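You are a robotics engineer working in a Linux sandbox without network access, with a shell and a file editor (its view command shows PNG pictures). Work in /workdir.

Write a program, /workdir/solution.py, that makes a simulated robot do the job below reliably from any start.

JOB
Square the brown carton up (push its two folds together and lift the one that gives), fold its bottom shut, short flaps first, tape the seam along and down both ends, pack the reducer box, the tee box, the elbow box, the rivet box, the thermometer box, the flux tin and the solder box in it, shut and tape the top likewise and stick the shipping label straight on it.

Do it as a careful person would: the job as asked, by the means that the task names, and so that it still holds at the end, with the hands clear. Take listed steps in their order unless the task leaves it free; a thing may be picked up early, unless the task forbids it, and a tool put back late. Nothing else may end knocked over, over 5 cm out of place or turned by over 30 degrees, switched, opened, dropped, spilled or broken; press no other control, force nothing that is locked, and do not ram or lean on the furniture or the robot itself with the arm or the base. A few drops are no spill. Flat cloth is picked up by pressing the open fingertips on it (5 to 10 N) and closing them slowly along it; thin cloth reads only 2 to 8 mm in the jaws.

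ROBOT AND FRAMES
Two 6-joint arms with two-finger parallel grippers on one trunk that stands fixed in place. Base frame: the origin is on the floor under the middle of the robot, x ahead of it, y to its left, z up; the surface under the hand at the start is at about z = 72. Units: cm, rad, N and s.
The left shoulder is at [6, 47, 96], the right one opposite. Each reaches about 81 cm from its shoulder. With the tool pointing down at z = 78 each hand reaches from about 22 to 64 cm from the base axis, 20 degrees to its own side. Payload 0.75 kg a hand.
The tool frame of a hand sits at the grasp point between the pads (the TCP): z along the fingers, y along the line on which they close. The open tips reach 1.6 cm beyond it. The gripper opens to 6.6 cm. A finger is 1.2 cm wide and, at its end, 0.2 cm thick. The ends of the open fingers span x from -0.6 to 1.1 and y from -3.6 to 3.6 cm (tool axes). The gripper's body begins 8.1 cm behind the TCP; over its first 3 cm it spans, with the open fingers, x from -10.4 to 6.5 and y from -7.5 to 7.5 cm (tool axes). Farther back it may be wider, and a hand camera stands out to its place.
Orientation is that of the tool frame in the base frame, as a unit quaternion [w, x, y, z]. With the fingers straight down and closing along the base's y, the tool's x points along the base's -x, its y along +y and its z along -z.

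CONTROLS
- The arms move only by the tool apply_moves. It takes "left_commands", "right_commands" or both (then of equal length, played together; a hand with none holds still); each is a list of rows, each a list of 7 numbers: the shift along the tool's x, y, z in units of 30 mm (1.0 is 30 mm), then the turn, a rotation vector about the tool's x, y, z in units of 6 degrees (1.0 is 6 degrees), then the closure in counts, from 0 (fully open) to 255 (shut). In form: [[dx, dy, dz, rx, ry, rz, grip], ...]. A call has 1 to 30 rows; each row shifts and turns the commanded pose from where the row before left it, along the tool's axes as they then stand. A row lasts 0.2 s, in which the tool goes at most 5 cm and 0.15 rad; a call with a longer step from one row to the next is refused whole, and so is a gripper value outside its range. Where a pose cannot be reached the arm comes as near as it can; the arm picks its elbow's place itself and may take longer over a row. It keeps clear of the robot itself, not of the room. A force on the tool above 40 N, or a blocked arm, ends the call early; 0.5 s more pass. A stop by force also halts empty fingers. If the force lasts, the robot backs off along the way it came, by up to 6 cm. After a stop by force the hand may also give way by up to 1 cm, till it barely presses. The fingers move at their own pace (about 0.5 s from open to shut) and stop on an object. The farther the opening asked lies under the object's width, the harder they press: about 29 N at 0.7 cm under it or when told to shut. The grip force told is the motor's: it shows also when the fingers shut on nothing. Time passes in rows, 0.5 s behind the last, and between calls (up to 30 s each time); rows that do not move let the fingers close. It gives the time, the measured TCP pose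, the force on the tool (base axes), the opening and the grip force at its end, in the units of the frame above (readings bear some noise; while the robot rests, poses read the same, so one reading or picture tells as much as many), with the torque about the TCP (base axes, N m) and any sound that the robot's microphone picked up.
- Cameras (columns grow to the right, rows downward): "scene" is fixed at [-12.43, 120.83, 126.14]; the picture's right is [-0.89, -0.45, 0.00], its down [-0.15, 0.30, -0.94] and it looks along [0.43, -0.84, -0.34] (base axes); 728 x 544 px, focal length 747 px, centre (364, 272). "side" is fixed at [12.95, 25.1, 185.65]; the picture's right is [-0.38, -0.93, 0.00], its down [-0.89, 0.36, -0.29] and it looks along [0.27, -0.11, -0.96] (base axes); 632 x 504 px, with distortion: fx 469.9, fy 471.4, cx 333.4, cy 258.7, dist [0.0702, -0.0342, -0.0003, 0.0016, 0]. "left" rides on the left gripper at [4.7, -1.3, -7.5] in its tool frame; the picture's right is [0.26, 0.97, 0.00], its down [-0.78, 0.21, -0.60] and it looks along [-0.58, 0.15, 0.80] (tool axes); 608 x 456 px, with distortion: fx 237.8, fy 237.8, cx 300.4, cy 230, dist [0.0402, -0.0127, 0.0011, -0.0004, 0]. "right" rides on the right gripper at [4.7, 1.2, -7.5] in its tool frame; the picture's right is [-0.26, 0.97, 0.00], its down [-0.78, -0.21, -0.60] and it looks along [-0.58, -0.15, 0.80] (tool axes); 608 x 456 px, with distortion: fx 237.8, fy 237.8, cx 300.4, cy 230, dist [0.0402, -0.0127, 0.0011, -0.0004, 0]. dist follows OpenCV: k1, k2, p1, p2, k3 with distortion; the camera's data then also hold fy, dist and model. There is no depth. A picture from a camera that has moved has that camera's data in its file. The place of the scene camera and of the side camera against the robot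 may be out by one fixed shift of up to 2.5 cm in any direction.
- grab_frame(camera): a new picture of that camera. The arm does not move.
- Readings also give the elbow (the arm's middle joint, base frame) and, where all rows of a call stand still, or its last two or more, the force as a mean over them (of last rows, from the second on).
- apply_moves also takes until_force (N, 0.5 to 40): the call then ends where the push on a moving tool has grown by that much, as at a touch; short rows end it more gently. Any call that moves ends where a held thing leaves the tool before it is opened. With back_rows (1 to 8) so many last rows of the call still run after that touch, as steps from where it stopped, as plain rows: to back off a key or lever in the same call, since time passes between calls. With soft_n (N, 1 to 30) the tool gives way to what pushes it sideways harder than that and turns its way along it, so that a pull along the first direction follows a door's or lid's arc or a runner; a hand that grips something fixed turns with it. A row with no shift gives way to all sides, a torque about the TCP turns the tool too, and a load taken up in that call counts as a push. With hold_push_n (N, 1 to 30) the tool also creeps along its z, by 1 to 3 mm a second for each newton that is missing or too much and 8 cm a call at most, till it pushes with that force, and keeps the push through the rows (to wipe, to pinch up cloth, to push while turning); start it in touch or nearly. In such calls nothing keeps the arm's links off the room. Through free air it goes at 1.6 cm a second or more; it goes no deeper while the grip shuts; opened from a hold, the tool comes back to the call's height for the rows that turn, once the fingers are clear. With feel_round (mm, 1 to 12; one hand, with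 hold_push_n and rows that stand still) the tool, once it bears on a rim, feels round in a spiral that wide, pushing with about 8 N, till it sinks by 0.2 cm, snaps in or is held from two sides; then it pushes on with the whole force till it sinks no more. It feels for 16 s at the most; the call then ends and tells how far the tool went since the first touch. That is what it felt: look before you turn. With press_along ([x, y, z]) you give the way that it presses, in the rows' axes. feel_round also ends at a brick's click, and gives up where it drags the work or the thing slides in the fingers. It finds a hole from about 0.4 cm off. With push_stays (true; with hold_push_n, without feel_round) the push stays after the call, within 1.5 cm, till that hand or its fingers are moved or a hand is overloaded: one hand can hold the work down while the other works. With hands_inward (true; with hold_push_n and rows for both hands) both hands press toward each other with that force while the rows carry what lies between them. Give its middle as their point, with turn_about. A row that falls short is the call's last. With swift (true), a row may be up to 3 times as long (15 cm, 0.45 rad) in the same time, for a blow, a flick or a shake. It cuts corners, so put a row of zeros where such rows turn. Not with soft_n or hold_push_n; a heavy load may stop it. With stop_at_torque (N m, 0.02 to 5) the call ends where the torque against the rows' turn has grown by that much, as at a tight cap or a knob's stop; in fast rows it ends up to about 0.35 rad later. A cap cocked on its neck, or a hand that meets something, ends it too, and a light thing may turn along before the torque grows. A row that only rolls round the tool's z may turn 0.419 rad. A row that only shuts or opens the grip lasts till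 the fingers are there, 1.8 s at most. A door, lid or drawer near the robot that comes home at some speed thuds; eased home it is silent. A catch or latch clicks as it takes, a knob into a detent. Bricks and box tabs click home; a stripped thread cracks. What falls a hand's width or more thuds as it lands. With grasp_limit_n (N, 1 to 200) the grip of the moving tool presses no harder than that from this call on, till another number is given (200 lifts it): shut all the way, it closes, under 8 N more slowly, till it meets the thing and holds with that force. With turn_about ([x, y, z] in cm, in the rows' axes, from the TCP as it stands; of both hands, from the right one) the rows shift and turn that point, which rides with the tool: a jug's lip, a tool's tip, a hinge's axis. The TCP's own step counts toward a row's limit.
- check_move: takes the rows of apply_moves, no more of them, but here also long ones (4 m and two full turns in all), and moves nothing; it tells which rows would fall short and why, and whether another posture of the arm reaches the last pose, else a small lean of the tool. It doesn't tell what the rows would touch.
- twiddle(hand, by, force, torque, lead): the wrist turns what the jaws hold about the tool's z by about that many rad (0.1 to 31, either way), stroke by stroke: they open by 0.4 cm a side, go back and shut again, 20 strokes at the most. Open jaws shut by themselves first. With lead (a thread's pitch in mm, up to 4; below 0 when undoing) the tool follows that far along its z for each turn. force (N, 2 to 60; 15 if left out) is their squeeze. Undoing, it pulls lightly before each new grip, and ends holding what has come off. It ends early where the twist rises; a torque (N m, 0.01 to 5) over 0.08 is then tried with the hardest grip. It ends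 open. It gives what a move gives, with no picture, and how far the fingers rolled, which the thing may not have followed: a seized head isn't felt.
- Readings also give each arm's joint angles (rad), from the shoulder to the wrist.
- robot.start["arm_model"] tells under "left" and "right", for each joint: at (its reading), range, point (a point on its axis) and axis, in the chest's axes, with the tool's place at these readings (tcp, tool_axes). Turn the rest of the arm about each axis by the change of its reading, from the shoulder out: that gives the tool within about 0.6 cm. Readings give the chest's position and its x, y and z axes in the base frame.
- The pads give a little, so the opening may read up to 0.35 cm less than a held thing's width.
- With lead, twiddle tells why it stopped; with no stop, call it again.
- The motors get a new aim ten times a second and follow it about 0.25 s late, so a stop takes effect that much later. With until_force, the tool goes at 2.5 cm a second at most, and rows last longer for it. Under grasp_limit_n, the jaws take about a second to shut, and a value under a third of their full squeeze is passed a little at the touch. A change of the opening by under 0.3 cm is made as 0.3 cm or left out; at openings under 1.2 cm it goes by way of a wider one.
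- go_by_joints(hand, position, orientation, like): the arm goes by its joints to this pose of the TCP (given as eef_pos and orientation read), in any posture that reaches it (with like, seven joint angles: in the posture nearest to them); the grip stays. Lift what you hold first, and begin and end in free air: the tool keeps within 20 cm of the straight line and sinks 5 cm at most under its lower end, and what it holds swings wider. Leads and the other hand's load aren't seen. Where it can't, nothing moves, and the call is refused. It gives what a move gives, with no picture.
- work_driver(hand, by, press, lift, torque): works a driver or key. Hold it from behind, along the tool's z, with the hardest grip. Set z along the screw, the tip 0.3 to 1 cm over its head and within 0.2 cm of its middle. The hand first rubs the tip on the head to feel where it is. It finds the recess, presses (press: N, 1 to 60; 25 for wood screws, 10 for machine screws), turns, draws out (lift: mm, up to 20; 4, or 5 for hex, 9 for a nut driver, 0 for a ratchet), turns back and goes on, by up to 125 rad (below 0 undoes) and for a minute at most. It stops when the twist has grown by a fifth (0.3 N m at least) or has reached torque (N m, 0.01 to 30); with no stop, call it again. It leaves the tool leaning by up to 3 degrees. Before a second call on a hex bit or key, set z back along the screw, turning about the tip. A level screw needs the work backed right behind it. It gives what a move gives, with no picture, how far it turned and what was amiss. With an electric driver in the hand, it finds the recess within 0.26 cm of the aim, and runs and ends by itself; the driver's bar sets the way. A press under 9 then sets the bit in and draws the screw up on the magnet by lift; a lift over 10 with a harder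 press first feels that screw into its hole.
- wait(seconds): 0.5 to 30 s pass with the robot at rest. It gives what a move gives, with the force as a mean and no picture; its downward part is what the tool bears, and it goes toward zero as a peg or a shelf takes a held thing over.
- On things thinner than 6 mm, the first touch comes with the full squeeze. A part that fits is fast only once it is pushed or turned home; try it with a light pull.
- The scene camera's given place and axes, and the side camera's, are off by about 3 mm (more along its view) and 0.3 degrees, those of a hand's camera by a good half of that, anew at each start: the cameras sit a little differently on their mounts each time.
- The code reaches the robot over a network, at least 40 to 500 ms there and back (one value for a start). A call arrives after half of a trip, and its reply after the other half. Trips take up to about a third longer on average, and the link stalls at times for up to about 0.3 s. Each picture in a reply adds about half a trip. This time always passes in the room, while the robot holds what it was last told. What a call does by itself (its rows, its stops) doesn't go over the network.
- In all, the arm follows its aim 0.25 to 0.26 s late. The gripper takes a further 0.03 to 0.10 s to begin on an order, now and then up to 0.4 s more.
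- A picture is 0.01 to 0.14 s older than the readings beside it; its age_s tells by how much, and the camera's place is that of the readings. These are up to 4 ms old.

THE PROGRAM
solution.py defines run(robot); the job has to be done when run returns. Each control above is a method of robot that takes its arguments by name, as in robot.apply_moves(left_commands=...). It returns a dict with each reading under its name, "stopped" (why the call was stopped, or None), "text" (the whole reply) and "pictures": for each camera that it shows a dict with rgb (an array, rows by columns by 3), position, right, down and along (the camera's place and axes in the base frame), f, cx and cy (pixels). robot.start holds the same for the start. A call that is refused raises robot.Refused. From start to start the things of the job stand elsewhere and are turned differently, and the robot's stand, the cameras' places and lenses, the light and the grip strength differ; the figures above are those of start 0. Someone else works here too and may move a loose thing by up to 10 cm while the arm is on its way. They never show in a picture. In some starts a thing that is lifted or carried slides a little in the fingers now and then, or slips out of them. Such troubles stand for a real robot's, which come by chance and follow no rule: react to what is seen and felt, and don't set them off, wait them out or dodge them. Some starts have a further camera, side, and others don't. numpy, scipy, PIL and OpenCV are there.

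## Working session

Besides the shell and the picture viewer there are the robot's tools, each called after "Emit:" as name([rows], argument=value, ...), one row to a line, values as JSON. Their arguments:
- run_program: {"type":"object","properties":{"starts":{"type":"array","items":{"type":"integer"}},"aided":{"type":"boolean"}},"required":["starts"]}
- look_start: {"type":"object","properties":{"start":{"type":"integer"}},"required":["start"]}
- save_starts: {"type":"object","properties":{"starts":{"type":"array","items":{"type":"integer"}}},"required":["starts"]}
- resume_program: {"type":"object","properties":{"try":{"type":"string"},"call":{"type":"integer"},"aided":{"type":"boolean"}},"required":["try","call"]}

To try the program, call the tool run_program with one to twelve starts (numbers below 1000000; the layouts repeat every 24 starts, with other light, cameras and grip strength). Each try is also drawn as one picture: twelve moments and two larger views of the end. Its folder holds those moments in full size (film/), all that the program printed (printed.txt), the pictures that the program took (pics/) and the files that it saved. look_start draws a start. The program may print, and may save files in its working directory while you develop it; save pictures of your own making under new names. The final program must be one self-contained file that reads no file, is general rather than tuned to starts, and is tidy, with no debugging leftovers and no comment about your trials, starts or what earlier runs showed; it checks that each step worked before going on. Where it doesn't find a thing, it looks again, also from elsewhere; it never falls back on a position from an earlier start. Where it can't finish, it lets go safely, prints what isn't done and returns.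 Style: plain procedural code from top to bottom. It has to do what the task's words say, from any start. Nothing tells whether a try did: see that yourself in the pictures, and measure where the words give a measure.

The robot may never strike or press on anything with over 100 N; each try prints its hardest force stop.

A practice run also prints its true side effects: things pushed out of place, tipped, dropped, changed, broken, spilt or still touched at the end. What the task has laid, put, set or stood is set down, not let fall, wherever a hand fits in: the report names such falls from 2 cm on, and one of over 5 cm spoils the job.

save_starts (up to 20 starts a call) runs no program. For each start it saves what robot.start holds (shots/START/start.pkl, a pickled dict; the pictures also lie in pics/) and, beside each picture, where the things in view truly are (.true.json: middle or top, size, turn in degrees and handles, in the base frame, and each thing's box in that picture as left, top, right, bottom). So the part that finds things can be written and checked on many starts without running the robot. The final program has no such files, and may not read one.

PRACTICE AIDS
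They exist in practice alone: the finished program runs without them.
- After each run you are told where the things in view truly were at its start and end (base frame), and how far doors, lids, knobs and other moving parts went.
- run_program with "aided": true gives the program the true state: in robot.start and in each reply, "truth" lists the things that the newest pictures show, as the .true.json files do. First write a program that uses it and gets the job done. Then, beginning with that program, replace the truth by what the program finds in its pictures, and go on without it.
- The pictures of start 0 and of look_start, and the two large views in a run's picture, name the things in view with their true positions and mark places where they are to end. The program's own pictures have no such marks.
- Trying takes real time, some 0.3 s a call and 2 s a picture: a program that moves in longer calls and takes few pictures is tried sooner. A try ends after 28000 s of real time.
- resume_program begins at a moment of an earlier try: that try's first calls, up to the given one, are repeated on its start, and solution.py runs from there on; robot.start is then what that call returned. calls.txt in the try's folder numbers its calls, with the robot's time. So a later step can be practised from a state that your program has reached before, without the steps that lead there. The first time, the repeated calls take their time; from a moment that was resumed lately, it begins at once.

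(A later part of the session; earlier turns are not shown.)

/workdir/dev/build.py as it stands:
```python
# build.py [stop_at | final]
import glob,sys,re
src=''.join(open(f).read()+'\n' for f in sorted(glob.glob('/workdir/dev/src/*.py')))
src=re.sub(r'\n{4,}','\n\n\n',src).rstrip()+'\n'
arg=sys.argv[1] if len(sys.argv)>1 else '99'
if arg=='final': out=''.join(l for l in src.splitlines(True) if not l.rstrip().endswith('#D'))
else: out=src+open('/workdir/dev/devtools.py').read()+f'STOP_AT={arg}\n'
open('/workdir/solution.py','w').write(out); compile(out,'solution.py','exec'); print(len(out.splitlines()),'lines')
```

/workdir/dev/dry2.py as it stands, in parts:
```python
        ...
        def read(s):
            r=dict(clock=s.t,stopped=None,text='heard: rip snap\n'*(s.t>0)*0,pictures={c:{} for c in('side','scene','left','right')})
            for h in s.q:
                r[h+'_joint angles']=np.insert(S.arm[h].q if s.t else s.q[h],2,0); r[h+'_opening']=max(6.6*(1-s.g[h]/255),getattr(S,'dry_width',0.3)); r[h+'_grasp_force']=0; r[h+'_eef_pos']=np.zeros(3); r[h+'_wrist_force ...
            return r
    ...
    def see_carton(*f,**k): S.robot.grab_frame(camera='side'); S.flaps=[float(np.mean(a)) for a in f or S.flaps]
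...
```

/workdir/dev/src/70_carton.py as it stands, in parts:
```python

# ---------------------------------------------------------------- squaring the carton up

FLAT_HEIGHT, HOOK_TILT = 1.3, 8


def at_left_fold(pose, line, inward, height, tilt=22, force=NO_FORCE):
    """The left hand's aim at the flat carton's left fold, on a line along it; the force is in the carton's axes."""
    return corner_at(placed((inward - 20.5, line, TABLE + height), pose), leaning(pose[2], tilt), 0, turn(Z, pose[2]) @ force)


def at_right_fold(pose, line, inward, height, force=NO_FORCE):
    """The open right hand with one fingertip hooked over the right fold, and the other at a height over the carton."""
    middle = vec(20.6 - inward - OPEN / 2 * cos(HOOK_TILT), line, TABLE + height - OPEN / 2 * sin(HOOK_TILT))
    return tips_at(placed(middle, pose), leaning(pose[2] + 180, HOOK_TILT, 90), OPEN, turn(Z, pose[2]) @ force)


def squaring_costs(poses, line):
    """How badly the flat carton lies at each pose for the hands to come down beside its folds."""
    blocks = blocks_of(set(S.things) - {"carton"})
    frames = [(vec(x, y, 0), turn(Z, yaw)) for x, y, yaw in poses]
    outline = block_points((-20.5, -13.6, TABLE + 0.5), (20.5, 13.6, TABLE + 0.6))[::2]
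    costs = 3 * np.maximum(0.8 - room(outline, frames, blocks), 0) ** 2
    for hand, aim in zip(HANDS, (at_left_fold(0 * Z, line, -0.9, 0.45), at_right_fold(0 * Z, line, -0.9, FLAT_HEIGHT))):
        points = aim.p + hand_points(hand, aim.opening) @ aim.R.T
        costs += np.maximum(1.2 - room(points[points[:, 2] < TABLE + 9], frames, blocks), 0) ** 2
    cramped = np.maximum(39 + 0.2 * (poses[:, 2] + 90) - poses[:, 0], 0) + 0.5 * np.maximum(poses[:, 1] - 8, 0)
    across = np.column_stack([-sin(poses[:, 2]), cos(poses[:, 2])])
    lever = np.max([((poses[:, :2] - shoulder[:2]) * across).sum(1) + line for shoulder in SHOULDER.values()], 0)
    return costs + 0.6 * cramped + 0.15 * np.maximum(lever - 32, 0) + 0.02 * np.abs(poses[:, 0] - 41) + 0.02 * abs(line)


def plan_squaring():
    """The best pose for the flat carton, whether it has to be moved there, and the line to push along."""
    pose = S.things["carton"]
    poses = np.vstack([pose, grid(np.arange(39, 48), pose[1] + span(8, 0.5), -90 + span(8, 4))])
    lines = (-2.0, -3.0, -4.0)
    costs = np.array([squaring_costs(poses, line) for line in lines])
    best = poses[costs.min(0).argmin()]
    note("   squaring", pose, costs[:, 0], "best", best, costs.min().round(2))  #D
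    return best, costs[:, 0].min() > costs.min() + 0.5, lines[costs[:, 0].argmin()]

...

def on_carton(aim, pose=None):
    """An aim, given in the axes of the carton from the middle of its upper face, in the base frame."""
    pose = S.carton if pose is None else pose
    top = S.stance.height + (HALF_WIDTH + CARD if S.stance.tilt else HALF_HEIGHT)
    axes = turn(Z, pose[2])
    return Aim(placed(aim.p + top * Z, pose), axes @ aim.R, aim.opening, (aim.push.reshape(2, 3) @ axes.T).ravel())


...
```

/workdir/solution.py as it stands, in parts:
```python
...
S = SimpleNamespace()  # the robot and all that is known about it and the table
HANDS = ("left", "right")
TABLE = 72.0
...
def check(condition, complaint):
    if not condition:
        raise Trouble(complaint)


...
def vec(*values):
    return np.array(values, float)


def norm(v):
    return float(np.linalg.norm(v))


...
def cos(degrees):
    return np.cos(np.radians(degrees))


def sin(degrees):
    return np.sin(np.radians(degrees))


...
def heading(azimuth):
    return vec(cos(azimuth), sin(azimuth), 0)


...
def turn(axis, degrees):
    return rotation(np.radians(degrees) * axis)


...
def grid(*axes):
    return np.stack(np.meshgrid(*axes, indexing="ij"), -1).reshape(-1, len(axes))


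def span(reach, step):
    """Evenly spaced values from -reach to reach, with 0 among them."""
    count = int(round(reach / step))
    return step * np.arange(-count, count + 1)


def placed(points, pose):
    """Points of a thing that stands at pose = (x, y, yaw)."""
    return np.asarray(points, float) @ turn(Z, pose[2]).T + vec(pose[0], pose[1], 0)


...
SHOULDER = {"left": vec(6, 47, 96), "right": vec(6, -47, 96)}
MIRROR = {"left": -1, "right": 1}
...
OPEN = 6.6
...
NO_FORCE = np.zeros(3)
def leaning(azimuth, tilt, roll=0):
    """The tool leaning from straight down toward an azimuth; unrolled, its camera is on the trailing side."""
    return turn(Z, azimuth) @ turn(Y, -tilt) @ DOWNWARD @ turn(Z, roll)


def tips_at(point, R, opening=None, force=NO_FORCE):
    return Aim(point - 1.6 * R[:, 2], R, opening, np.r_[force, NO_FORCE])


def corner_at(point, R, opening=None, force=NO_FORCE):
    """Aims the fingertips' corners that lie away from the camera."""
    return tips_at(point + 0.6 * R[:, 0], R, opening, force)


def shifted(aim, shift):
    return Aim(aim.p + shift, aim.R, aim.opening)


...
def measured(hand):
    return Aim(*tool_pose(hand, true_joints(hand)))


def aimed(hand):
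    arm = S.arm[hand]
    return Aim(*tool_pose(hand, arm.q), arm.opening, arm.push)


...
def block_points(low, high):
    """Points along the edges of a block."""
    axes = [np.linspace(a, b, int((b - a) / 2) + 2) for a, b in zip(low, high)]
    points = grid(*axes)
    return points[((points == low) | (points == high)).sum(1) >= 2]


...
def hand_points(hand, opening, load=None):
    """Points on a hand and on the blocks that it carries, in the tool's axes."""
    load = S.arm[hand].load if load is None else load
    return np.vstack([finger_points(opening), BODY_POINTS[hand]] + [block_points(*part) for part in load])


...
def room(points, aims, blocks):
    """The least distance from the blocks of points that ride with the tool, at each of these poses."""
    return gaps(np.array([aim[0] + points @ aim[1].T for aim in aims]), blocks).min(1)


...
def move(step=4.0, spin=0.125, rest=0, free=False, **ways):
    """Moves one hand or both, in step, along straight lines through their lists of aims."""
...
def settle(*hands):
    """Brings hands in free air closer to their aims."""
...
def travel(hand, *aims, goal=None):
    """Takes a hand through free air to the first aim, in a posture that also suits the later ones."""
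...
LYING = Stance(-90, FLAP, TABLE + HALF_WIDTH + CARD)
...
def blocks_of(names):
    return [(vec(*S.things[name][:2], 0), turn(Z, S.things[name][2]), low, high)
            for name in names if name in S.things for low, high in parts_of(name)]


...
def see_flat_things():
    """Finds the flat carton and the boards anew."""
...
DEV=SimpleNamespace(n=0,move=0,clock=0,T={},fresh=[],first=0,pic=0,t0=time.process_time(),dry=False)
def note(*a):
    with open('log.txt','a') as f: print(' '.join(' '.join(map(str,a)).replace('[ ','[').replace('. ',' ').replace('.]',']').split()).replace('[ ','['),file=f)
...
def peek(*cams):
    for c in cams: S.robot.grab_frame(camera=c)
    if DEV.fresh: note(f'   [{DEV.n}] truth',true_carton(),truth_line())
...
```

```bash
cd /workdir
python3 - <<'E'
p='dev/src/70_carton.py'; s=open(p).read()
b=s.index('def on_carton')
s='''
# ---------------------------------------------------------------- squaring the carton up

FLAT_HEIGHT, LANDING = 1.3, -0.6


def at_left_fold(pose, line, inward, height, tilt=23, force=NO_FORCE):
    """The left hand's aim at the flat carton's left fold, on a line along it; the force is in the carton's axes."""
    return corner_at(placed((inward - 20.5, line, TABLE + height), pose), leaning(pose[2], tilt), 0, turn(Z, pose[2]) @ force)


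def at_right_fold(pose, line, inward, height, force=NO_FORCE):
    """The open right hand with one fingertip hooked over the right fold, and the other at a height over the carton."""
    R = turn(X, 14) @ turn(Z, -35) @ leaning(180, 0, 90)
    hook = vec(21.05 - inward, line + 0.3, TABLE + height - 0.8)
    return tips_at(placed(hook + OPEN / 2 * R[:, 1], pose), turn(Z, pose[2]) @ R, OPEN, turn(Z, pose[2]) @ force)


def waist_lever(poses, line):
    """The longer of the levers with which a push between the folds works on the arms' first joints."""
    across = np.column_stack([-sin(poses[:, 2]), cos(poses[:, 2])])
    return np.max([((poses[:, :2] - shoulder[:2]) * across).sum(1) + line for shoulder in SHOULDER.values()], 0)


def squaring_costs(poses, line):
    """How badly the flat carton lies at each pose for the hands to come down beside its folds."""
    blocks = blocks_of(set(S.things) - {"carton"})
    frames = [(vec(x, y, 0), turn(Z, yaw)) for x, y, yaw in poses]
    outline = block_points((-20.5, -13.6, TABLE + 0.5), (20.5, 13.6, TABLE + 0.6))[::2]
    costs = 3 * np.maximum(0.8 - room(outline, frames, blocks), 0) ** 2
    for hand, aim in zip(HANDS, (at_left_fold(0 * Z, line, LANDING, 0.45), at_right_fold(0 * Z, line, LANDING, FLAT_HEIGHT))):
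        points = aim.p + hand_points(hand, aim.opening) @ aim.R.T
        free = room(points[points[:, 2] < TABLE + 9], frames, blocks)
        costs += 0.6 * np.maximum(1.4 - free, 0) ** 2 + 4 * np.maximum(0.4 - free, 0) ** 2
    x, y, yaw = poses.T
    cramped = np.maximum(39 + 0.2 * (yaw + 90) - x, 0) + 0.5 * np.maximum(y - 8, 0)
    return costs + 0.6 * cramped + 0.15 * np.maximum(waist_lever(poses, line) - 33, 0) + 0.02 * np.abs(x - 41)


def plan_squaring():
    """The best pose for the flat carton, whether it has to be moved there, and the line to push along."""
    pose = S.things["carton"]
    poses = np.vstack([pose, grid(np.arange(39, 48), pose[1] + span(8, 0.5), -90 + span(8, 4))])
    lines = (-4.0, -3.0, -1.5)
    costs = np.array([squaring_costs(poses, line) + 0.02 * line for line in lines])
    best = poses[costs.min(0).argmin()]
    note("   squaring", pose, costs[:, 0], "best", best, costs.min().round(2))  #D
    return best, costs[:, 0].min() > costs.min() + 0.6, lines[costs[:, 0].argmin()]


def drag_flat_carton(goal):
    """Slides the flat carton to a pose under the fingertips of both hands."""
    start = S.things["carton"]

    def press(hand, share, height, force=0):
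        points = [placed((15 * MIRROR[hand], 0, TABLE + 1 + 0.3 * MIRROR[hand] + height), start + s * (goal - start))
                  for s in (share, 0, 1)]
        way = (points[2] - points[1]) / (norm(points[2] - points[1]) + 1) * (0 < share)
        return tips_at(points[0], leaning(40 * MIRROR[hand], 10), 0, force * (0.4 * way - Z))

    for hand in HANDS:
        travel(hand, press(hand, 0, 8), press(hand, 0, 0), press(hand, 1, 0))
    move(free=True, **{hand: press(hand, 0, 2.5) for hand in HANDS})
    move(step=1, **{hand: [press(hand, 0, 0)] + [press(hand, share, 0, 6) for share in (0, 0.02, 0.5, 1)]
                    + [press(hand, 1, 0.5), press(hand, 1, 6)] for hand in HANDS})


def place_flat_carton():
    """Brings the flat carton to where there is room, and the hands over its folds. Returns the line to push along."""
    goal, must_move, line = plan_squaring()
    drift = np.zeros(3)
    for drags in range(4):
        if must_move:
            drag_flat_carton(goal - drift)
        pose = goal if must_move else S.things["carton"]
        travel("left", at_left_fold(pose, line, LANDING, 8), at_left_fold(pose, line, 7, 1.5, 44))
        travel("right", at_right_fold(pose, line, LANDING, 10), at_right_fold(pose, line, 10, 17))
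        see_flat_things()
        drift += np.clip(0.5 * (S.things["carton"] - pose), -0.8, 0.8) * must_move
        goal, must_move, line = plan_squaring()
        if not must_move:
            break
    return line


def square_up():
    """Pushes the two folds together and lifts the right one, till the carton lies as a square tube."""
    line = place_flat_carton()
    pose = S.things["carton"]
    squeeze = min(28, 950 / waist_lever(pose[None], line)[0])

    def lower(inward, height, force=0):
        return dict(left=at_left_fold(pose, line, inward, 0.47 + height, force=-force * Z),
                    right=at_right_fold(pose, line, inward, FLAT_HEIGHT + height, -force * Z))

    def lift(*stages):
        ways = {"left": [], "right": []}
        for angle, force, down in stages:
            shortening = 17 * (1 - cos(angle))
            slide = min(7, 0.9 * shortening)
            ways["left"].append(at_left_fold(pose, line, slide, np.interp(angle, (35, 80), (0.47, 1.5)) + high["left"],
                                             np.interp(angle, (35, 80), (23, 44)), force * X - Z * (angle < 30)))
            ways["right"].append(at_right_fold(pose, line, shortening - slide, 0.7 + 17 * sin(angle) + high["right"],
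                                               -force * X - down * Z))
        move(step=0.8, **ways)
        overshoot = (measured("left").p - aimed("left").p - measured("right").p + aimed("right").p) @ heading(pose[2])
        note("   overshoot", stages[-1], round(overshoot, 1)); peek("side"); note("   tilt", DEV.T["brown carton"]["tilt"])  #D
        check(overshoot < 2.5, "a finger has slipped off the carton's fold")
        check(overshoot > -1.3, "the carton does not give")

    move(free=True, **lower(LANDING, 5))
    move(free=True, **lower(LANDING, 2))
    settle(*HANDS)
    move(step=0.6, **lower(LANDING, 0, 2))
    move(step=0.3, **lower(0.2, 0, 2))
    high = {hand: np.clip(measured(hand).p[2] - aimed(hand).p[2], -0.6, 0.3) for hand in HANDS}
    note("   felt", high)  #D
    lift((2, 6, 1), (2, 12, 0))
    lift((2, 14, 0), (8, 14, -2))  #D
    for force in (17, 20, 23):  #D
        lift((8, force, -1))  #D
    lift((8, squeeze, -1), (12, squeeze, 0), (22, 18, 3))
    lift((35, 10, 4), (50, 7, 4))
    lift((65, 5, 5), (80, 4, 7), (90, 3, 12))
    S.stance, S.flaps, S.carton = LYING, [0, 0, 0, 0], vec(*placed((-1.6, 0, 0), pose)[:2], pose[2] + 180)
    del S.things["carton"]
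    move(step=1.5, left=[shifted(aimed("left"), out * heading(S.carton[2]) + up * Z) for out, up in ((0.5, 1.5), (2, 10))])
    move(right=aimed("right")._replace(push=np.r_[4 * heading(S.carton[2]) - 23 * Z, NO_FORCE]))
    see_carton()


'''+s[b:]
open(p,'w').write(s)
E
python3 dev/build.py 3;  python3 - <<'E'
import sys; sys.argv=['x']; G={}; exec(open('/workdir/solution.py').read(),G); globals().update(G)
a=at_right_fold(vec(0,0,0),0,0,1.3); np.set_printoptions(precision=2)
for b in (-1,1):
  for x in (-0.6,0.6): print(b,x,a.p+a.R@vec(x,b*3.3,1.6)-72*Z, a.p+a.R@vec(x*1.54,b*3.3,0.7)-72*Z)
E
export OMP_NUM_THREADS=1; (python3 dev/dry2.py 2 4 8 15 16 22 0 1 3 5 6 7 > /tmp/a.txt 2>&1 &  python3 dev/dry2.py 9 10 11 12 13 14 17 18 19 20 21 23 > /tmp/b.txt 2>&1; wait); cat /tmp/a.txt /tmp/b.txt | uniq | grep -B1 -v ==
```

```text
1575 lines
-1 -0.6 [21.39  0.78  0.62] [21.58  0.82  1.56]
-1 0.6 [20.71 -0.18  0.38] [20.52 -0.65  1.19]
1 -0.6 [15.99  4.45  1.53] [16.17  4.49  2.47]
1 0.6 [15.3  3.5  1.3] [15.11  3.02  2.11]
== 2 time 66 cpu 4
  CLEAR square_up:1216 left reducer box 0.2
  CLEAR square_up:1217 left reducer box 0.2
  CLEAR lift:1207 left reducer box 0.2
  CLEAR lift:1207 left reducer box 0.0
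  HOP lock_square:1255 left
== 4 time 65 cpu 4
  HOP lock_square:1255 left
== 8 time 52 cpu 4
  HOP lock_square:1255 left
== 15 time 65 cpu 4
  HOP lock_square:1255 left
== 16 time 54 cpu 4
  CLEAR square_up:1216 left flux tin 0.2
  CLEAR square_up:1216 left order board 0.1
  HOP lock_square:1255 left
== 22 time 65 cpu 4
  HOP lock_square:1255 left
== 0 time 52 cpu 4
  HOP lock_square:1255 left
== 1 time 53 cpu 4
  HOP lock_square:1255 left
== 3 time 65 cpu 4
  HOP lock_square:1255 left
== 5 time 64 cpu 4
  HOP lock_square:1255 left
== 6 time 65 cpu 4
  HOP lock_square:1255 left
== 7 time 53 cpu 5
  HOP lock_square:1255 left
== 9 time 63 cpu 4
  HOP lock_square:1255 left
== 10 time 65 cpu 4
  HOP lock_square:1255 left
== 11 time 63 cpu 4
  HOP lock_square:1255 left
== 12 time 64 cpu 4
  HOP lock_square:1255 left
== 13 time 64 cpu 4
  HOP lock_square:1255 left
== 14 time 63 cpu 4
  HOP lock_square:1255 left
== 17 time 65 cpu 4
  HOP lock_square:1255 left
== 18 time 64 cpu 4
  HOP lock_square:1255 left
== 19 time 65 cpu 4
  HOP lock_square:1255 left
== 20 time 64 cpu 4
  HOP lock_square:1255 left
== 21 time 63 cpu 4
  HOP lock_square:1255 left
== 23 time 64 cpu 5
  HOP lock_square:1255 left
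```

```bash
cd /workdir; python3 dev/build.py
```

```text
1575 lines
```

Emit:
run_program(starts=[8,16,2,15], aided=true)

```text
start 8: the program ran to its end; ended at 66 s after 39 calls; force stops 0; side effects: none; picture: runs/067_start8/film.png
truly, at the start (base frame, cm): brown carton middle [45.4, 2.7, 72.2], turned -90.0 degrees; reducer box middle [32.1, 45.3, 75.2], turned 9.0 degrees; brown carton inside top [41.0, 2.7, 80.8], turned -90.0 degrees; tee box middle [42.4, 46.7, 74.8], turned 4.0 degrees; elbow box middle [33.1, 37.6, 74.6], turned 8.0 degrees; rivet box middle [43.5, 39.0, 74.5], turned 11.0 degrees; thermometer box middle [34.2, 29.9, 74.7], turned 5.0 degrees; flux tin middle [44.5, 31.2, 74.6], turned 7.0 degrees; solder box middle [35.2, 22.1, 75.0], turned 10.0 degrees; shipping label middle [54.9, -49.4, 80.7], turned -80.0 degrees; brown carton front bottom flap middle [36.1, 2.7, 72.2], turned to 0.0 degrees (shut 90.0, open 0.0); brown carton left bottom flap middle [36.4, 6.2, 72.9], turned to 0.0 degrees (shut 90.0, open 0.0); brown carton back bottom flap middle [36.1, -14.3, 73.2], turned to 0.0 degrees (shut 90.0, open 0.0); brown carton left wall middle [45.4, 6.2, 72.9], turned to 2.0 degrees (shut 90.0, open 0.0); order board middle [38.8, 34.4, 72.6], turned 7.0 degrees; brown carton back wall middle [45.5, -14.3, 73.2], turned to 178.0 degrees (shut 90.0, open 0.0)
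truly, at the end (base frame, cm): brown carton middle [45.7, 2.9, 72.2], turned -92.0 degrees; reducer box middle [32.1, 45.3, 75.2], turned 9.0 degrees; brown carton inside top [41.2, 3.0, 80.8], turned -92.0 degrees; tee box middle [42.4, 46.7, 74.8], turned 4.0 degrees; elbow box middle [33.1, 37.6, 74.6], turned 8.0 degrees; rivet box middle [43.5, 39.0, 74.5], turned 11.0 degrees; thermometer box middle [34.2, 29.9, 74.7], turned 5.0 degrees; flux tin middle [44.5, 31.2, 74.6], turned 7.0 degrees; solder box middle [35.2, 22.1, 75.0], turned 10.0 degrees; shipping label middle [54.9, -49.4, 80.7], turned -80.0 degrees; brown carton back wall middle [45.2, -14.1, 73.2], turned to 178.0 degrees (shut 90.0, open 0.0); brown carton left wall middle [45.8, 6.4, 72.9], turned to 2.0 degrees (shut 90.0, open 0.0); brown carton left bottom flap middle [36.8, 6.7, 72.9], turned to 0.0 degrees (shut 90.0, open 0.0); red tape gun middle [45.2, -35.0, 76.1], turned 10.0 degrees; brown carton back bottom flap middle [35.8, -13.8, 73.2], turned to 0.0 degrees (shut 90.0, open 0.0); brown carton front bottom flap middle [36.3, 3.2, 72.2], turned to 0.1 degrees (shut 90.0, open 0.0)
truly, parts that move: brown carton front bottom flap turns from 90 (shut) to 0 (open) degrees: 0 at the start, 0 to 0.1 on the way, 0.1 at the end; brown carton left bottom flap turns from 90 (shut) to 0 (open) degrees: 0 at the start, 0 to 0 on the way, 0 at the end; brown carton back bottom flap turns from 90 (shut) to 0 (open) degrees: 0 at the start, 0 to 0 on the way, 0 at the end; brown carton left wall turns from 90 (shut) to 0 (open) degrees: 2 at the start, 2 to 5.1 on the way, 2 at the end; brown carton back wall turns from 90 (shut) to 0 (open) degrees: 178 at the start, 174.9 to 178 on the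 way, 178 at the end; brown carton back top flap turns from 90 (shut) to 0 (open) degrees: 0 at the start, 0 to 0 on the way, 0 at the end; brown carton right bottom flap turns from 90 (shut) to 0 (open) degrees: -0 at the start, -0 to -0 on the way, -0 at the end; brown carton right wall turns from 90 (shut) to 0 (open) degrees: 2 at the start, 2 to 5.1 on the way, 2 at the end
Could not square the carton up: stopped in row 5 (left hand): the arm was blocked (hand on something outside); the commanded pose is now the measured one

start 16: the program ran to its end; ended at 167 s after 94 calls; force stops 0; side effects: none; picture: runs/067_start16/film.png
truly, at the start (base frame, cm): brown carton middle [42.2, 13.8, 72.2], turned -87.0 degrees; reducer box middle [55.7, 44.0, 75.2], turned -88.0 degrees; brown carton inside top [37.7, 13.6, 80.8], turned -87.0 degrees; tee box middle [55.8, 33.6, 74.8], turned -93.0 degrees; elbow box middle [47.9, 43.9, 74.6], turned -89.0 degrees; rivet box middle [48.0, 33.5, 74.5], turned -86.0 degrees; thermometer box middle [40.1, 43.8, 74.7], turned -92.0 degrees; flux tin middle [40.2, 33.4, 74.6], turned -90.0 degrees; solder box middle [32.3, 43.8, 75.0], turned -87.0 degrees; shipping label middle [52.8, -39.1, 80.7], turned -95.0 degrees; brown carton back bottom flap middle [33.8, -3.7, 73.2], turned to 0.0 degrees (shut 90.0, open 0.0); brown carton front bottom flap middle [32.8, 13.3, 72.2], turned to 0.0 degrees (shut 90.0, open 0.0); brown carton back wall middle [43.1, -3.1, 73.2], turned to 178.0 degrees (shut 90.0, open 0.0); order board middle [44.0, 38.7, 72.6], turned -90.0 degrees; brown carton left bottom flap middle [33.0, 16.8, 72.9], turned to 0.0 degrees (shut 90.0, open 0.0); brown carton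 left wall middle [42.0, 17.3, 72.9], turned to 2.0 degrees (shut 90.0, open 0.0)
truly, at the end (base frame, cm): brown carton middle [29.1, 10.5, 85.6], turned -134.0 degrees; reducer box middle [55.7, 44.0, 75.2], turned -88.0 degrees; brown carton inside top [35.3, 4.4, 90.1], turned -134.0 degrees; tee box middle [55.8, 33.6, 74.8], turned -93.0 degrees; elbow box middle [47.9, 43.9, 74.6], turned -89.0 degrees; rivet box middle [48.0, 33.5, 74.5], turned -86.0 degrees; thermometer box middle [40.1, 43.8, 74.7], turned -92.0 degrees; flux tin middle [40.2, 33.4, 74.6], turned -90.0 degrees; solder box middle [32.3, 43.8, 75.0], turned -87.0 degrees; shipping label middle [52.8, -39.1, 80.7], turned -95.0 degrees; brown carton left bottom flap middle [41.6, 11.1, 93.9], turned to 33.8 degrees (shut 90.0, open 0.0); brown carton back bottom flap middle [40.8, -2.6, 95.0], turned to -2.1 degrees (shut 90.0, open 0.0); brown carton back wall middle [40.7, -2.5, 85.6], turned to 94.0 degrees (shut 90.0, open 0.0); brown carton left wall middle [43.4, 12.7, 85.6], turned to 86.0 degrees (shut 90.0, open 0.0); brown carton front bottom flap middle [29.0, 10.5, 95.0], turned to -1.0 degrees (shut 90.0, open 0.0); brown carton right bottom flap middle [29.0, -2.3, 92.7], turned to 56.0 degrees (shut 90.0, open 0.0)
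truly, parts that move: brown carton back bottom flap turns from 90 (shut) to 0 (open) degrees: 0 at the start, -11.1 to 3.4 on the way, -2.1 at the end; brown carton front bottom flap turns from 90 (shut) to 0 (open) degrees: 0 at the start, -3.7 to 0.2 on the way, -1 at the end; brown carton back wall turns from 90 (shut) to 0 (open) degrees: 178 at the start, 90.3 to 178 on the way, 94 at the end; brown carton left bottom flap turns from 90 (shut) to 0 (open) degrees: 0 at the start, 0 to 76.8 on the way, 33.8 at the end; brown carton left wall turns from 90 (shut) to 0 (open) degrees: 2 at the start, 2 to 89.7 on the way, 86 at the end; brown carton left top flap turns from 90 (shut) to 0 (open) degrees: 0 at the start, -0.1 to 0 on the way, -0.1 at the end; brown carton front top flap turns from 90 (shut) to 0 (open) degrees: 0 at the start, 0 to 0 on the way, 0 at the end; brown carton right bottom flap turns from 90 (shut) to 0 (open) degrees: -0 at the start, -0 to 78.4 on the way, 56 at the end
Could not fold the far bottom flap: stopped in row 16 (right hand): the held thing left the tool; the commanded pose is now the measured one

start 2: the program ran to its end; ended at 184 s after 104 calls; force stops 0; side effects: none; picture: runs/067_start2/film.png
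truly, at the start (base frame, cm): brown carton middle [49.9, 16.2, 72.2], turned -95.0 degrees; reducer box middle [34.9, 38.4, 75.2], turned 94.0 degrees; brown carton inside top [45.5, 16.5, 80.8], turned -95.0 degrees; tee box middle [34.5, 48.7, 74.8], turned 89.0 degrees; elbow box middle [42.7, 38.6, 74.6], turned 93.0 degrees; rivet box middle [42.3, 49.0, 74.5], turned 96.0 degrees; thermometer box middle [50.5, 38.9, 74.7], turned 90.0 degrees; flux tin middle [50.1, 49.3, 74.6], turned 92.0 degrees; solder box middle [58.3, 39.2, 75.0], turned 95.0 degrees; shipping label middle [61.6, -34.2, 80.7], turned -91.0 degrees; brown carton back bottom flap middle [39.2, 0.0, 73.2], turned to 0.0 degrees (shut 90.0, open 0.0); brown carton back wall middle [48.6, -0.8, 73.2], turned to 178.0 degrees (shut 90.0, open 0.0); brown carton front bottom flap middle [40.6, 16.9, 72.2], turned to 0.0 degrees (shut 90.0, open 0.0); brown carton left bottom flap middle [41.3, 20.4, 72.9], turned to 0.0 degrees (shut 90.0, open 0.0); order board middle [46.4, 44.0, 72.6], turned 92.0 degrees; brown carton left wall middle [50.2, 19.7, 72.9], turned to 2.0 degrees (shut 90.0, open 0.0)
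truly, at the end (base frame, cm): brown carton middle [31.5, -7.6, 85.9], turned -86.0 degrees; reducer box middle [34.9, 38.4, 75.2], turned 94.0 degrees; brown carton inside top [39.9, -6.8, 90.7], turned -86.0 degrees; tee box middle [34.5, 48.7, 74.8], turned 89.0 degrees; elbow box middle [42.7, 38.6, 74.6], turned 93.0 degrees; rivet box middle [42.3, 49.0, 74.5], turned 96.0 degrees; thermometer box middle [50.5, 38.9, 74.7], turned 90.0 degrees; flux tin middle [50.1, 49.3, 74.6], turned 92.0 degrees; solder box middle [58.3, 39.2, 75.0], turned 95.0 degrees; shipping label middle [61.6, -34.2, 80.7], turned -91.0 degrees; brown carton left wall middle [39.3, 4.9, 86.0], turned to 87.7 degrees (shut 90.0, open 0.0); brown carton left bottom flap middle [39.2, 0.8, 91.7], turned to 77.5 degrees (shut 90.0, open 0.0); brown carton front bottom flap middle [31.0, -7.4, 95.3], turned to -1.1 degrees (shut 90.0, open 0.0); brown carton left top flap middle [39.7, 4.7, 77.0], turned to -0.3 degrees (shut 90.0, open 0.0); brown carton back bottom flap middle [46.9, -6.9, 95.7], turned to 21.1 degrees (shut 90.0, open 0.0); brown carton back wall middle [48.8, -6.9, 86.7], turned to 92.3 degrees (shut 90.0, open 0.0)
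truly, parts that move: brown carton back bottom flap turns from 90 (shut) to 0 (open) degrees: 0 at the start, -4.5 to 50.6 on the way, 21.1 at the end; brown carton back wall turns from 90 (shut) to 0 (open) degrees: 178 at the start, 86.1 to 178 on the way, 92.3 at the end; brown carton front bottom flap turns from 90 (shut) to 0 (open) degrees: 0 at the start, -3.6 to 0 on the way, -1.1 at the end; brown carton left bottom flap turns from 90 (shut) to 0 (open) degrees: 0 at the start, 0 to 91.7 on the way, 77.5 at the end; brown carton left wall turns from 90 (shut) to 0 (open) degrees: 2 at the start, 2 to 94 on the way, 87.7 at the end; brown carton left top flap turns from 90 (shut) to 0 (open) degrees: 0 at the start, -0.4 to 0 on the way, -0.3 at the end; brown carton right bottom flap turns from 90 (shut) to 0 (open) degrees: -0 at the start, -0 to 119.4 on the way, 94.5 at the end; brown carton right wall turns from 90 (shut) to 0 (open) degrees: 2 at the start, 2 to 93.9 on the way, 87.7 at the end
Could not turn the carton: the carton is not where it should be

start 15: the program ran to its end; ended at 124 s after 71 calls; force stops 0; side effects: none; picture: runs/067_start15/film.png
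truly, at the start (base frame, cm): brown carton middle [45.1, 7.8, 72.2], turned -88.0 degrees; reducer box middle [39.8, 29.0, 75.2], turned 103.0 degrees; brown carton inside top [40.6, 7.7, 80.8], turned -88.0 degrees; tee box middle [37.7, 39.2, 74.8], turned 98.0 degrees; elbow box middle [47.4, 30.5, 74.6], turned 102.0 degrees; rivet box middle [45.4, 40.7, 74.5], turned 105.0 degrees; thermometer box middle [55.1, 32.1, 74.7], turned 99.0 degrees; flux tin middle [53.0, 42.3, 74.6], turned 101.0 degrees; solder box middle [62.7, 33.6, 75.0], turned 104.0 degrees; shipping label middle [54.9, -43.6, 80.7], turned -94.0 degrees; order board middle [50.2, 36.4, 72.6], turned 101.0 degrees; brown carton back bottom flap middle [36.2, -9.4, 73.2], turned to 0.0 degrees (shut 90.0, open 0.0); brown carton front bottom flap middle [35.7, 7.6, 72.2], turned to 0.0 degrees (shut 90.0, open 0.0); brown carton left bottom flap middle [36.0, 11.1, 72.9], turned to 0.0 degrees (shut 90.0, open 0.0); brown carton back wall middle [45.6, -9.2, 73.2], turned to 178.0 degrees (shut 90.0, open 0.0); brown carton left wall middle [45.0, 11.3, 72.9], turned to 2.0 degrees (shut 90.0, open 0.0)
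truly, at the end (base frame, cm): brown carton middle [32.4, -0.7, 85.6], turned -75.0 degrees; reducer box middle [39.8, 29.1, 75.2], turned 103.0 degrees; brown carton inside top [40.8, 1.5, 90.1], turned -75.0 degrees; tee box middle [37.8, 39.3, 74.8], turned 98.0 degrees; elbow box middle [47.4, 30.6, 74.6], turned 102.0 degrees; rivet box middle [45.4, 40.8, 74.5], turned 105.0 degrees; thermometer box middle [55.1, 32.2, 74.7], turned 99.0 degrees; flux tin middle [53.1, 42.4, 74.6], turned 101.0 degrees; solder box middle [62.7, 33.7, 75.0], turned 104.0 degrees; shipping label middle [54.9, -43.6, 80.7], turned -94.0 degrees; brown carton right bottom flap middle [44.1, -13.0, 94.6], turned to 0.0 degrees (shut 90.0, open 0.0); brown carton left bottom flap middle [38.0, 8.4, 94.0], turned to 31.5 degrees (shut 90.0, open 0.0); brown carton left wall middle [38.1, 10.7, 85.6], turned to 72.1 degrees (shut 90.0, open 0.0); brown carton right wall middle [44.1, -13.0, 85.6], turned to 72.1 degrees (shut 90.0, open 0.0); brown carton front bottom flap middle [31.8, -0.9, 95.0], turned to -8.7 degrees (shut 90.0, open 0.0); brown carton back bottom flap middle [49.8, -1.6, 95.0], turned to 0.0 degrees (shut 90.0, open 0.0)
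truly, parts that move: brown carton back bottom flap turns from 90 (shut) to 0 (open) degrees: 0 at the start, 0 to 0 on the way, 0 at the end; brown carton front bottom flap turns from 90 (shut) to 0 (open) degrees: 0 at the start, -8.7 to 0 on the way, -8.7 at the end; brown carton left bottom flap turns from 90 (shut) to 0 (open) degrees: 0 at the start, 0 to 65 on the way, 31.5 at the end; brown carton back wall turns from 90 (shut) to 0 (open) degrees: 178 at the start, 89.5 to 178 on the way, 99.5 at the end; brown carton left wall turns from 90 (shut) to 0 (open) degrees: 2 at the start, 2 to 90.5 on the way, 72.1 at the end; brown carton right bottom flap turns from 90 (shut) to 0 (open) degrees: -0 at the start, -0 to -0 on the way, 0 at the end; brown carton right wall turns from 90 (shut) to 0 (open) degrees: 2 at the start, 2 to 90.5 on the way, 72.1 at the end; brown carton left top flap turns from 90 (shut) to 0 (open) degrees: 0 at the start, 0 to 0 on the way, 0 at the end
Could not stand it on its top: the carton is not where it should be
```

```bash
cd /workdir; cat > dev/t.sh <<'E'
#!/bin/bash
# t.sh run start from_checkpoint [to]: compact log
D=/workdir/runs/${1}_start${2}; sed -n "/CHECKPOINT $3 /,/CHECKPOINT ${4:-99} /p" $D/log.txt | grep -vE "^found|^CHECKPOINT.*" | sed -E 's/array//g; s/\(\(/(/; s/compare_carton:[0-9]+ //; s/ +\]/]/g; s/ o0.00//g; s/([a-z_]{9})[a-z_]*:/\1:/' | grep -E "${P:-.}" | cut -c1-${W:-170}
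E
chmod +x dev/t.sh; echo == 8; dev/t.sh 067 8 1 2 | tail -n 22 | grep -v tilt; for s in 16 2 15; do echo == $s; P="overshoot|truth|SEEN|felt|lag|squaring" dev/t.sh 067 $s 1 3 | paste -s | sed 's/\t\(overshoot\|squaring\)/\n\1/g'; done
```

```text
== 8
overshoot (2, 12, 0) 0.5
[28] truth ([45.6, -5 , 72.7]), 89.0) left wall=2
[29 57] lift:1207 l p[42.1 15.9 73.9] d[0.2 0.1 0.1] a2 F[-5 17 1] r p[43.4 -23.4 75.6] d[-0.3 0.6 -0.5] a2 F[6 -8 -6] o6.60
overshoot (8, 14, -2) 0.5
[30] truth ([45.4, -5.4, 73.4]), 89.0) left wall=2
[31 59] lift:1207 l p[42.2 15.9 73.9] d[0.3 0 0.2] a2 F[-3 19 1] r p[43.3 -23.5 75.6] d[-0.5 0.5 -0.5] a2 F[4 -14 -4] o6.60
overshoot (8, 17, -1) 0.5
[32] truth ([45.4, -5.5, 73.5]), 88.0) left wall=5
[33 61] lift:1207 l p[42.2 15.9 73.8] d[0.2 0 0.1] a2 F[-2 22 1] r p[43.3 -23.5 75.6] d[-0.4 0.4 -0.5] a2 F[4 -16 -5] o6.61
overshoot (8, 20, -1) 0.4
[34] truth ([45.4, -5.5, 73.5]), 88.0) left wall=5
[35 62] lift:1207 l p[42.3 15.8 73.9] d[0.3 -0 0.1] a2 F[1 21 -0] r p[43.3 -23.6 75.7] d[-0.5 0.4 -0.4] a2 F[3 -20 -3] o6.61
overshoot (8, 23, -1) 0.5
[36] truth ([45.4, -5.5, 73.5]), 88.0) left wall=5
[37 65] lift:1207 l p[42.3 15.9 73.9] d[0.3 1 0.1] a2 F[-0 1 0] r p[43.2 -23.6 76] d[-0.5 0.3 -4.1] a2 F[-1 -0 2] o6.60 STOP row 5 (left hand): the arm was blocked (hand 
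TROUBLE square the carton up stopped in row 5 (left hand): the arm was blocked (hand on something outside); the commanded pose is now the measured one
[39] truth ([45.5, -5.6, 72.7]), 88.0) left wall=2
== 16
squaring [42.5 5.3 -87.3] [2.9 2.9 3.4] best [44 4.8 -90] 1.89
squaring [44.3 4.8 -89.6] [2.1 2.2 2] best [44 4.8 -90] 1.89	felt {'left': 0.01413668611573371, 'right': -0.29211161649784856}
overshoot (2, 12, 0) 1.0	[33] truth ([44.5, 5 , 72.8]), 91.0) left wall=2
overshoot (8, 14, -2) 0.9	[35] truth ([44.2, 4.9, 73.4]), 90.0) left wall=2
overshoot (8, 17, -1) 0.9	[37] truth ([44.2, 4.8, 73.5]), 90.0) left wall=2
overshoot (8, 20, -1) 0.9	[39] truth ([44.2, 4.7, 73.5]), 90.0) left wall=2
overshoot (8, 23, -1) 0.9	[41] truth ([44.2, 4.7, 73.5]), 90.0) left wall=2
overshoot (22, 18, 3) 0.4	[43] truth ([44.3, 4.6, 75.3]), 89.0) left wall=19
overshoot (50, 7, 4) -0.5	[45] truth ([44.8, 2.9, 78.9]), 89.0) left wall=47
overshoot (90, 3, 12) -0.6	[47] truth ([44.7, 6.9, 81.7]), 91.0) left wall=90	[50] SEEN [44.6 6.2 90.8] [0 0 0 0] 0.77 moved [0.2 -0.2 0.4] err [-0 -1 -1.2] z 80.85 left wall=86	lock lag 0.8	[54] truth ([47 , 6.2, 81]), 82.0) left b=76 left wall=89	[56] truth ([47 , 6.2, 80.8]), 82.0) left b=38	[58] truth ([47 , 5.3, 80.9]), 81.0) left b=38 left wall=83
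== 2
squaring [49.7 7.6 -94.8] [9.5 10.5 10.9] best [40 7.6 -90] 1.07
squaring [41 7.6 -89.2] [1.7 7.3 7.6] best [40 7.6 -90] 1.06
squaring [39.7 7.7 -90.3] [1.1 1.1 5.6] best [39.7 7.7 -90.3] 1.07	felt {'left': -0.0052567645072088, 'right': -0.13587872761465292}
overshoot (2, 12, 0) -0.1	[41] truth ([39.1, 8 , 72.7]), 89.0) left wall=2
overshoot (8, 14, -2) -0.2	[43] truth ([39 , 7.8, 73.4]), 88.0) left wall=3
overshoot (8, 17, -1) -0.2	[45] truth ([39 , 7.7, 73.4]), 88.0) left wall=5
overshoot (8, 20, -1) -0.1	[47] truth ([39 , 7.8, 73.4]), 88.0) left wall=5
overshoot (8, 23, -1) -0.1	[49] truth ([38.9, 7.7, 73.4]), 88.0) left wall=5
overshoot (22, 18, 3) -0.3	[51] truth ([39 , 7.6, 75.4]), 87.0) left wall=20
overshoot (50, 7, 4) -0.4	[53] truth ([39.1, 5.8, 79.2]), 88.0) left wall=52
overshoot (90, 3, 12) -0.2	[55] truth ([39.1, 9.7, 81.5]), 89.0) left wall=94	[58] SEEN [39.6 9.6 88.1] [0 0 0 0] 0.62 moved [-0.1 0.3 -1.6] err [0.5 -0.1 0.1] z 80.85 left wall=92	lock lag 0.4	[63] truth ([40.8, 9.2, 80.8]), 80.0) left b=83 left wall=92	[65] truth ([40.8, 9.2, 80.8]), 80.0) left b=42 left wall=92	[67] truth ([40.6, 8.1, 80.9]), 80.0) left b=42 left wall=84
== 15
squaring [44.8 -0.5 -88.6] [10.8 12.4 9.1] best [39 2 -86] 0.54
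squaring [39.6 2 -86.1] [0.4 2.9 13.6] best [39.6 2 -86.1] 0.36	felt {'left': -0.07608927234286966, 'right': 0.050558446771972854}
overshoot (2, 12, 0) 1.2	[33] truth ([40 , 2.6, 72.7]), 92.0) left wall=2
overshoot (8, 14, -2) 1.1	[35] truth ([40.1, 2.5, 73.6]), 91.0) left wall=5
overshoot (8, 17, -1) 1.2	[37] truth ([40.1, 2.4, 73.6]), 91.0) left wall=8
overshoot (8, 20, -1) 1.3	[39] truth ([40 , 2.5, 73.6]), 91.0) left wall=8
overshoot (8, 23, -1) 1.2	[41] truth ([40.1, 2.3, 73.7]), 91.0) left wall=8
overshoot (22, 18, 3) 0.9	[43] truth ([40.3, 2.3, 75.5]), 90.0) left wall=21
overshoot (50, 7, 4) 0.5	[45] truth ([40.5, 0.1, 78.9]), 91.0) left wall=50
overshoot (90, 3, 12) 0.1	[47] truth ([40.4, 4 , 81.2]), 91.0) left wall=90	[50] SEEN [40.1 4 90.7] [0 0 0 0] 0.89 moved [0.6 0.5 -3.2] err [-0.4 -0.1 0.7] z 80.85 left wall=90	lock lag 0.6	[55] truth ([42.9, 3 , 80.8]), 78.0) left b=65 left wall=90	[57] truth ([42.9, 3 , 80.8]), 78.0) left b=32	[59] truth ([42.8, 1.8, 81]), 77.0) left b=32
```

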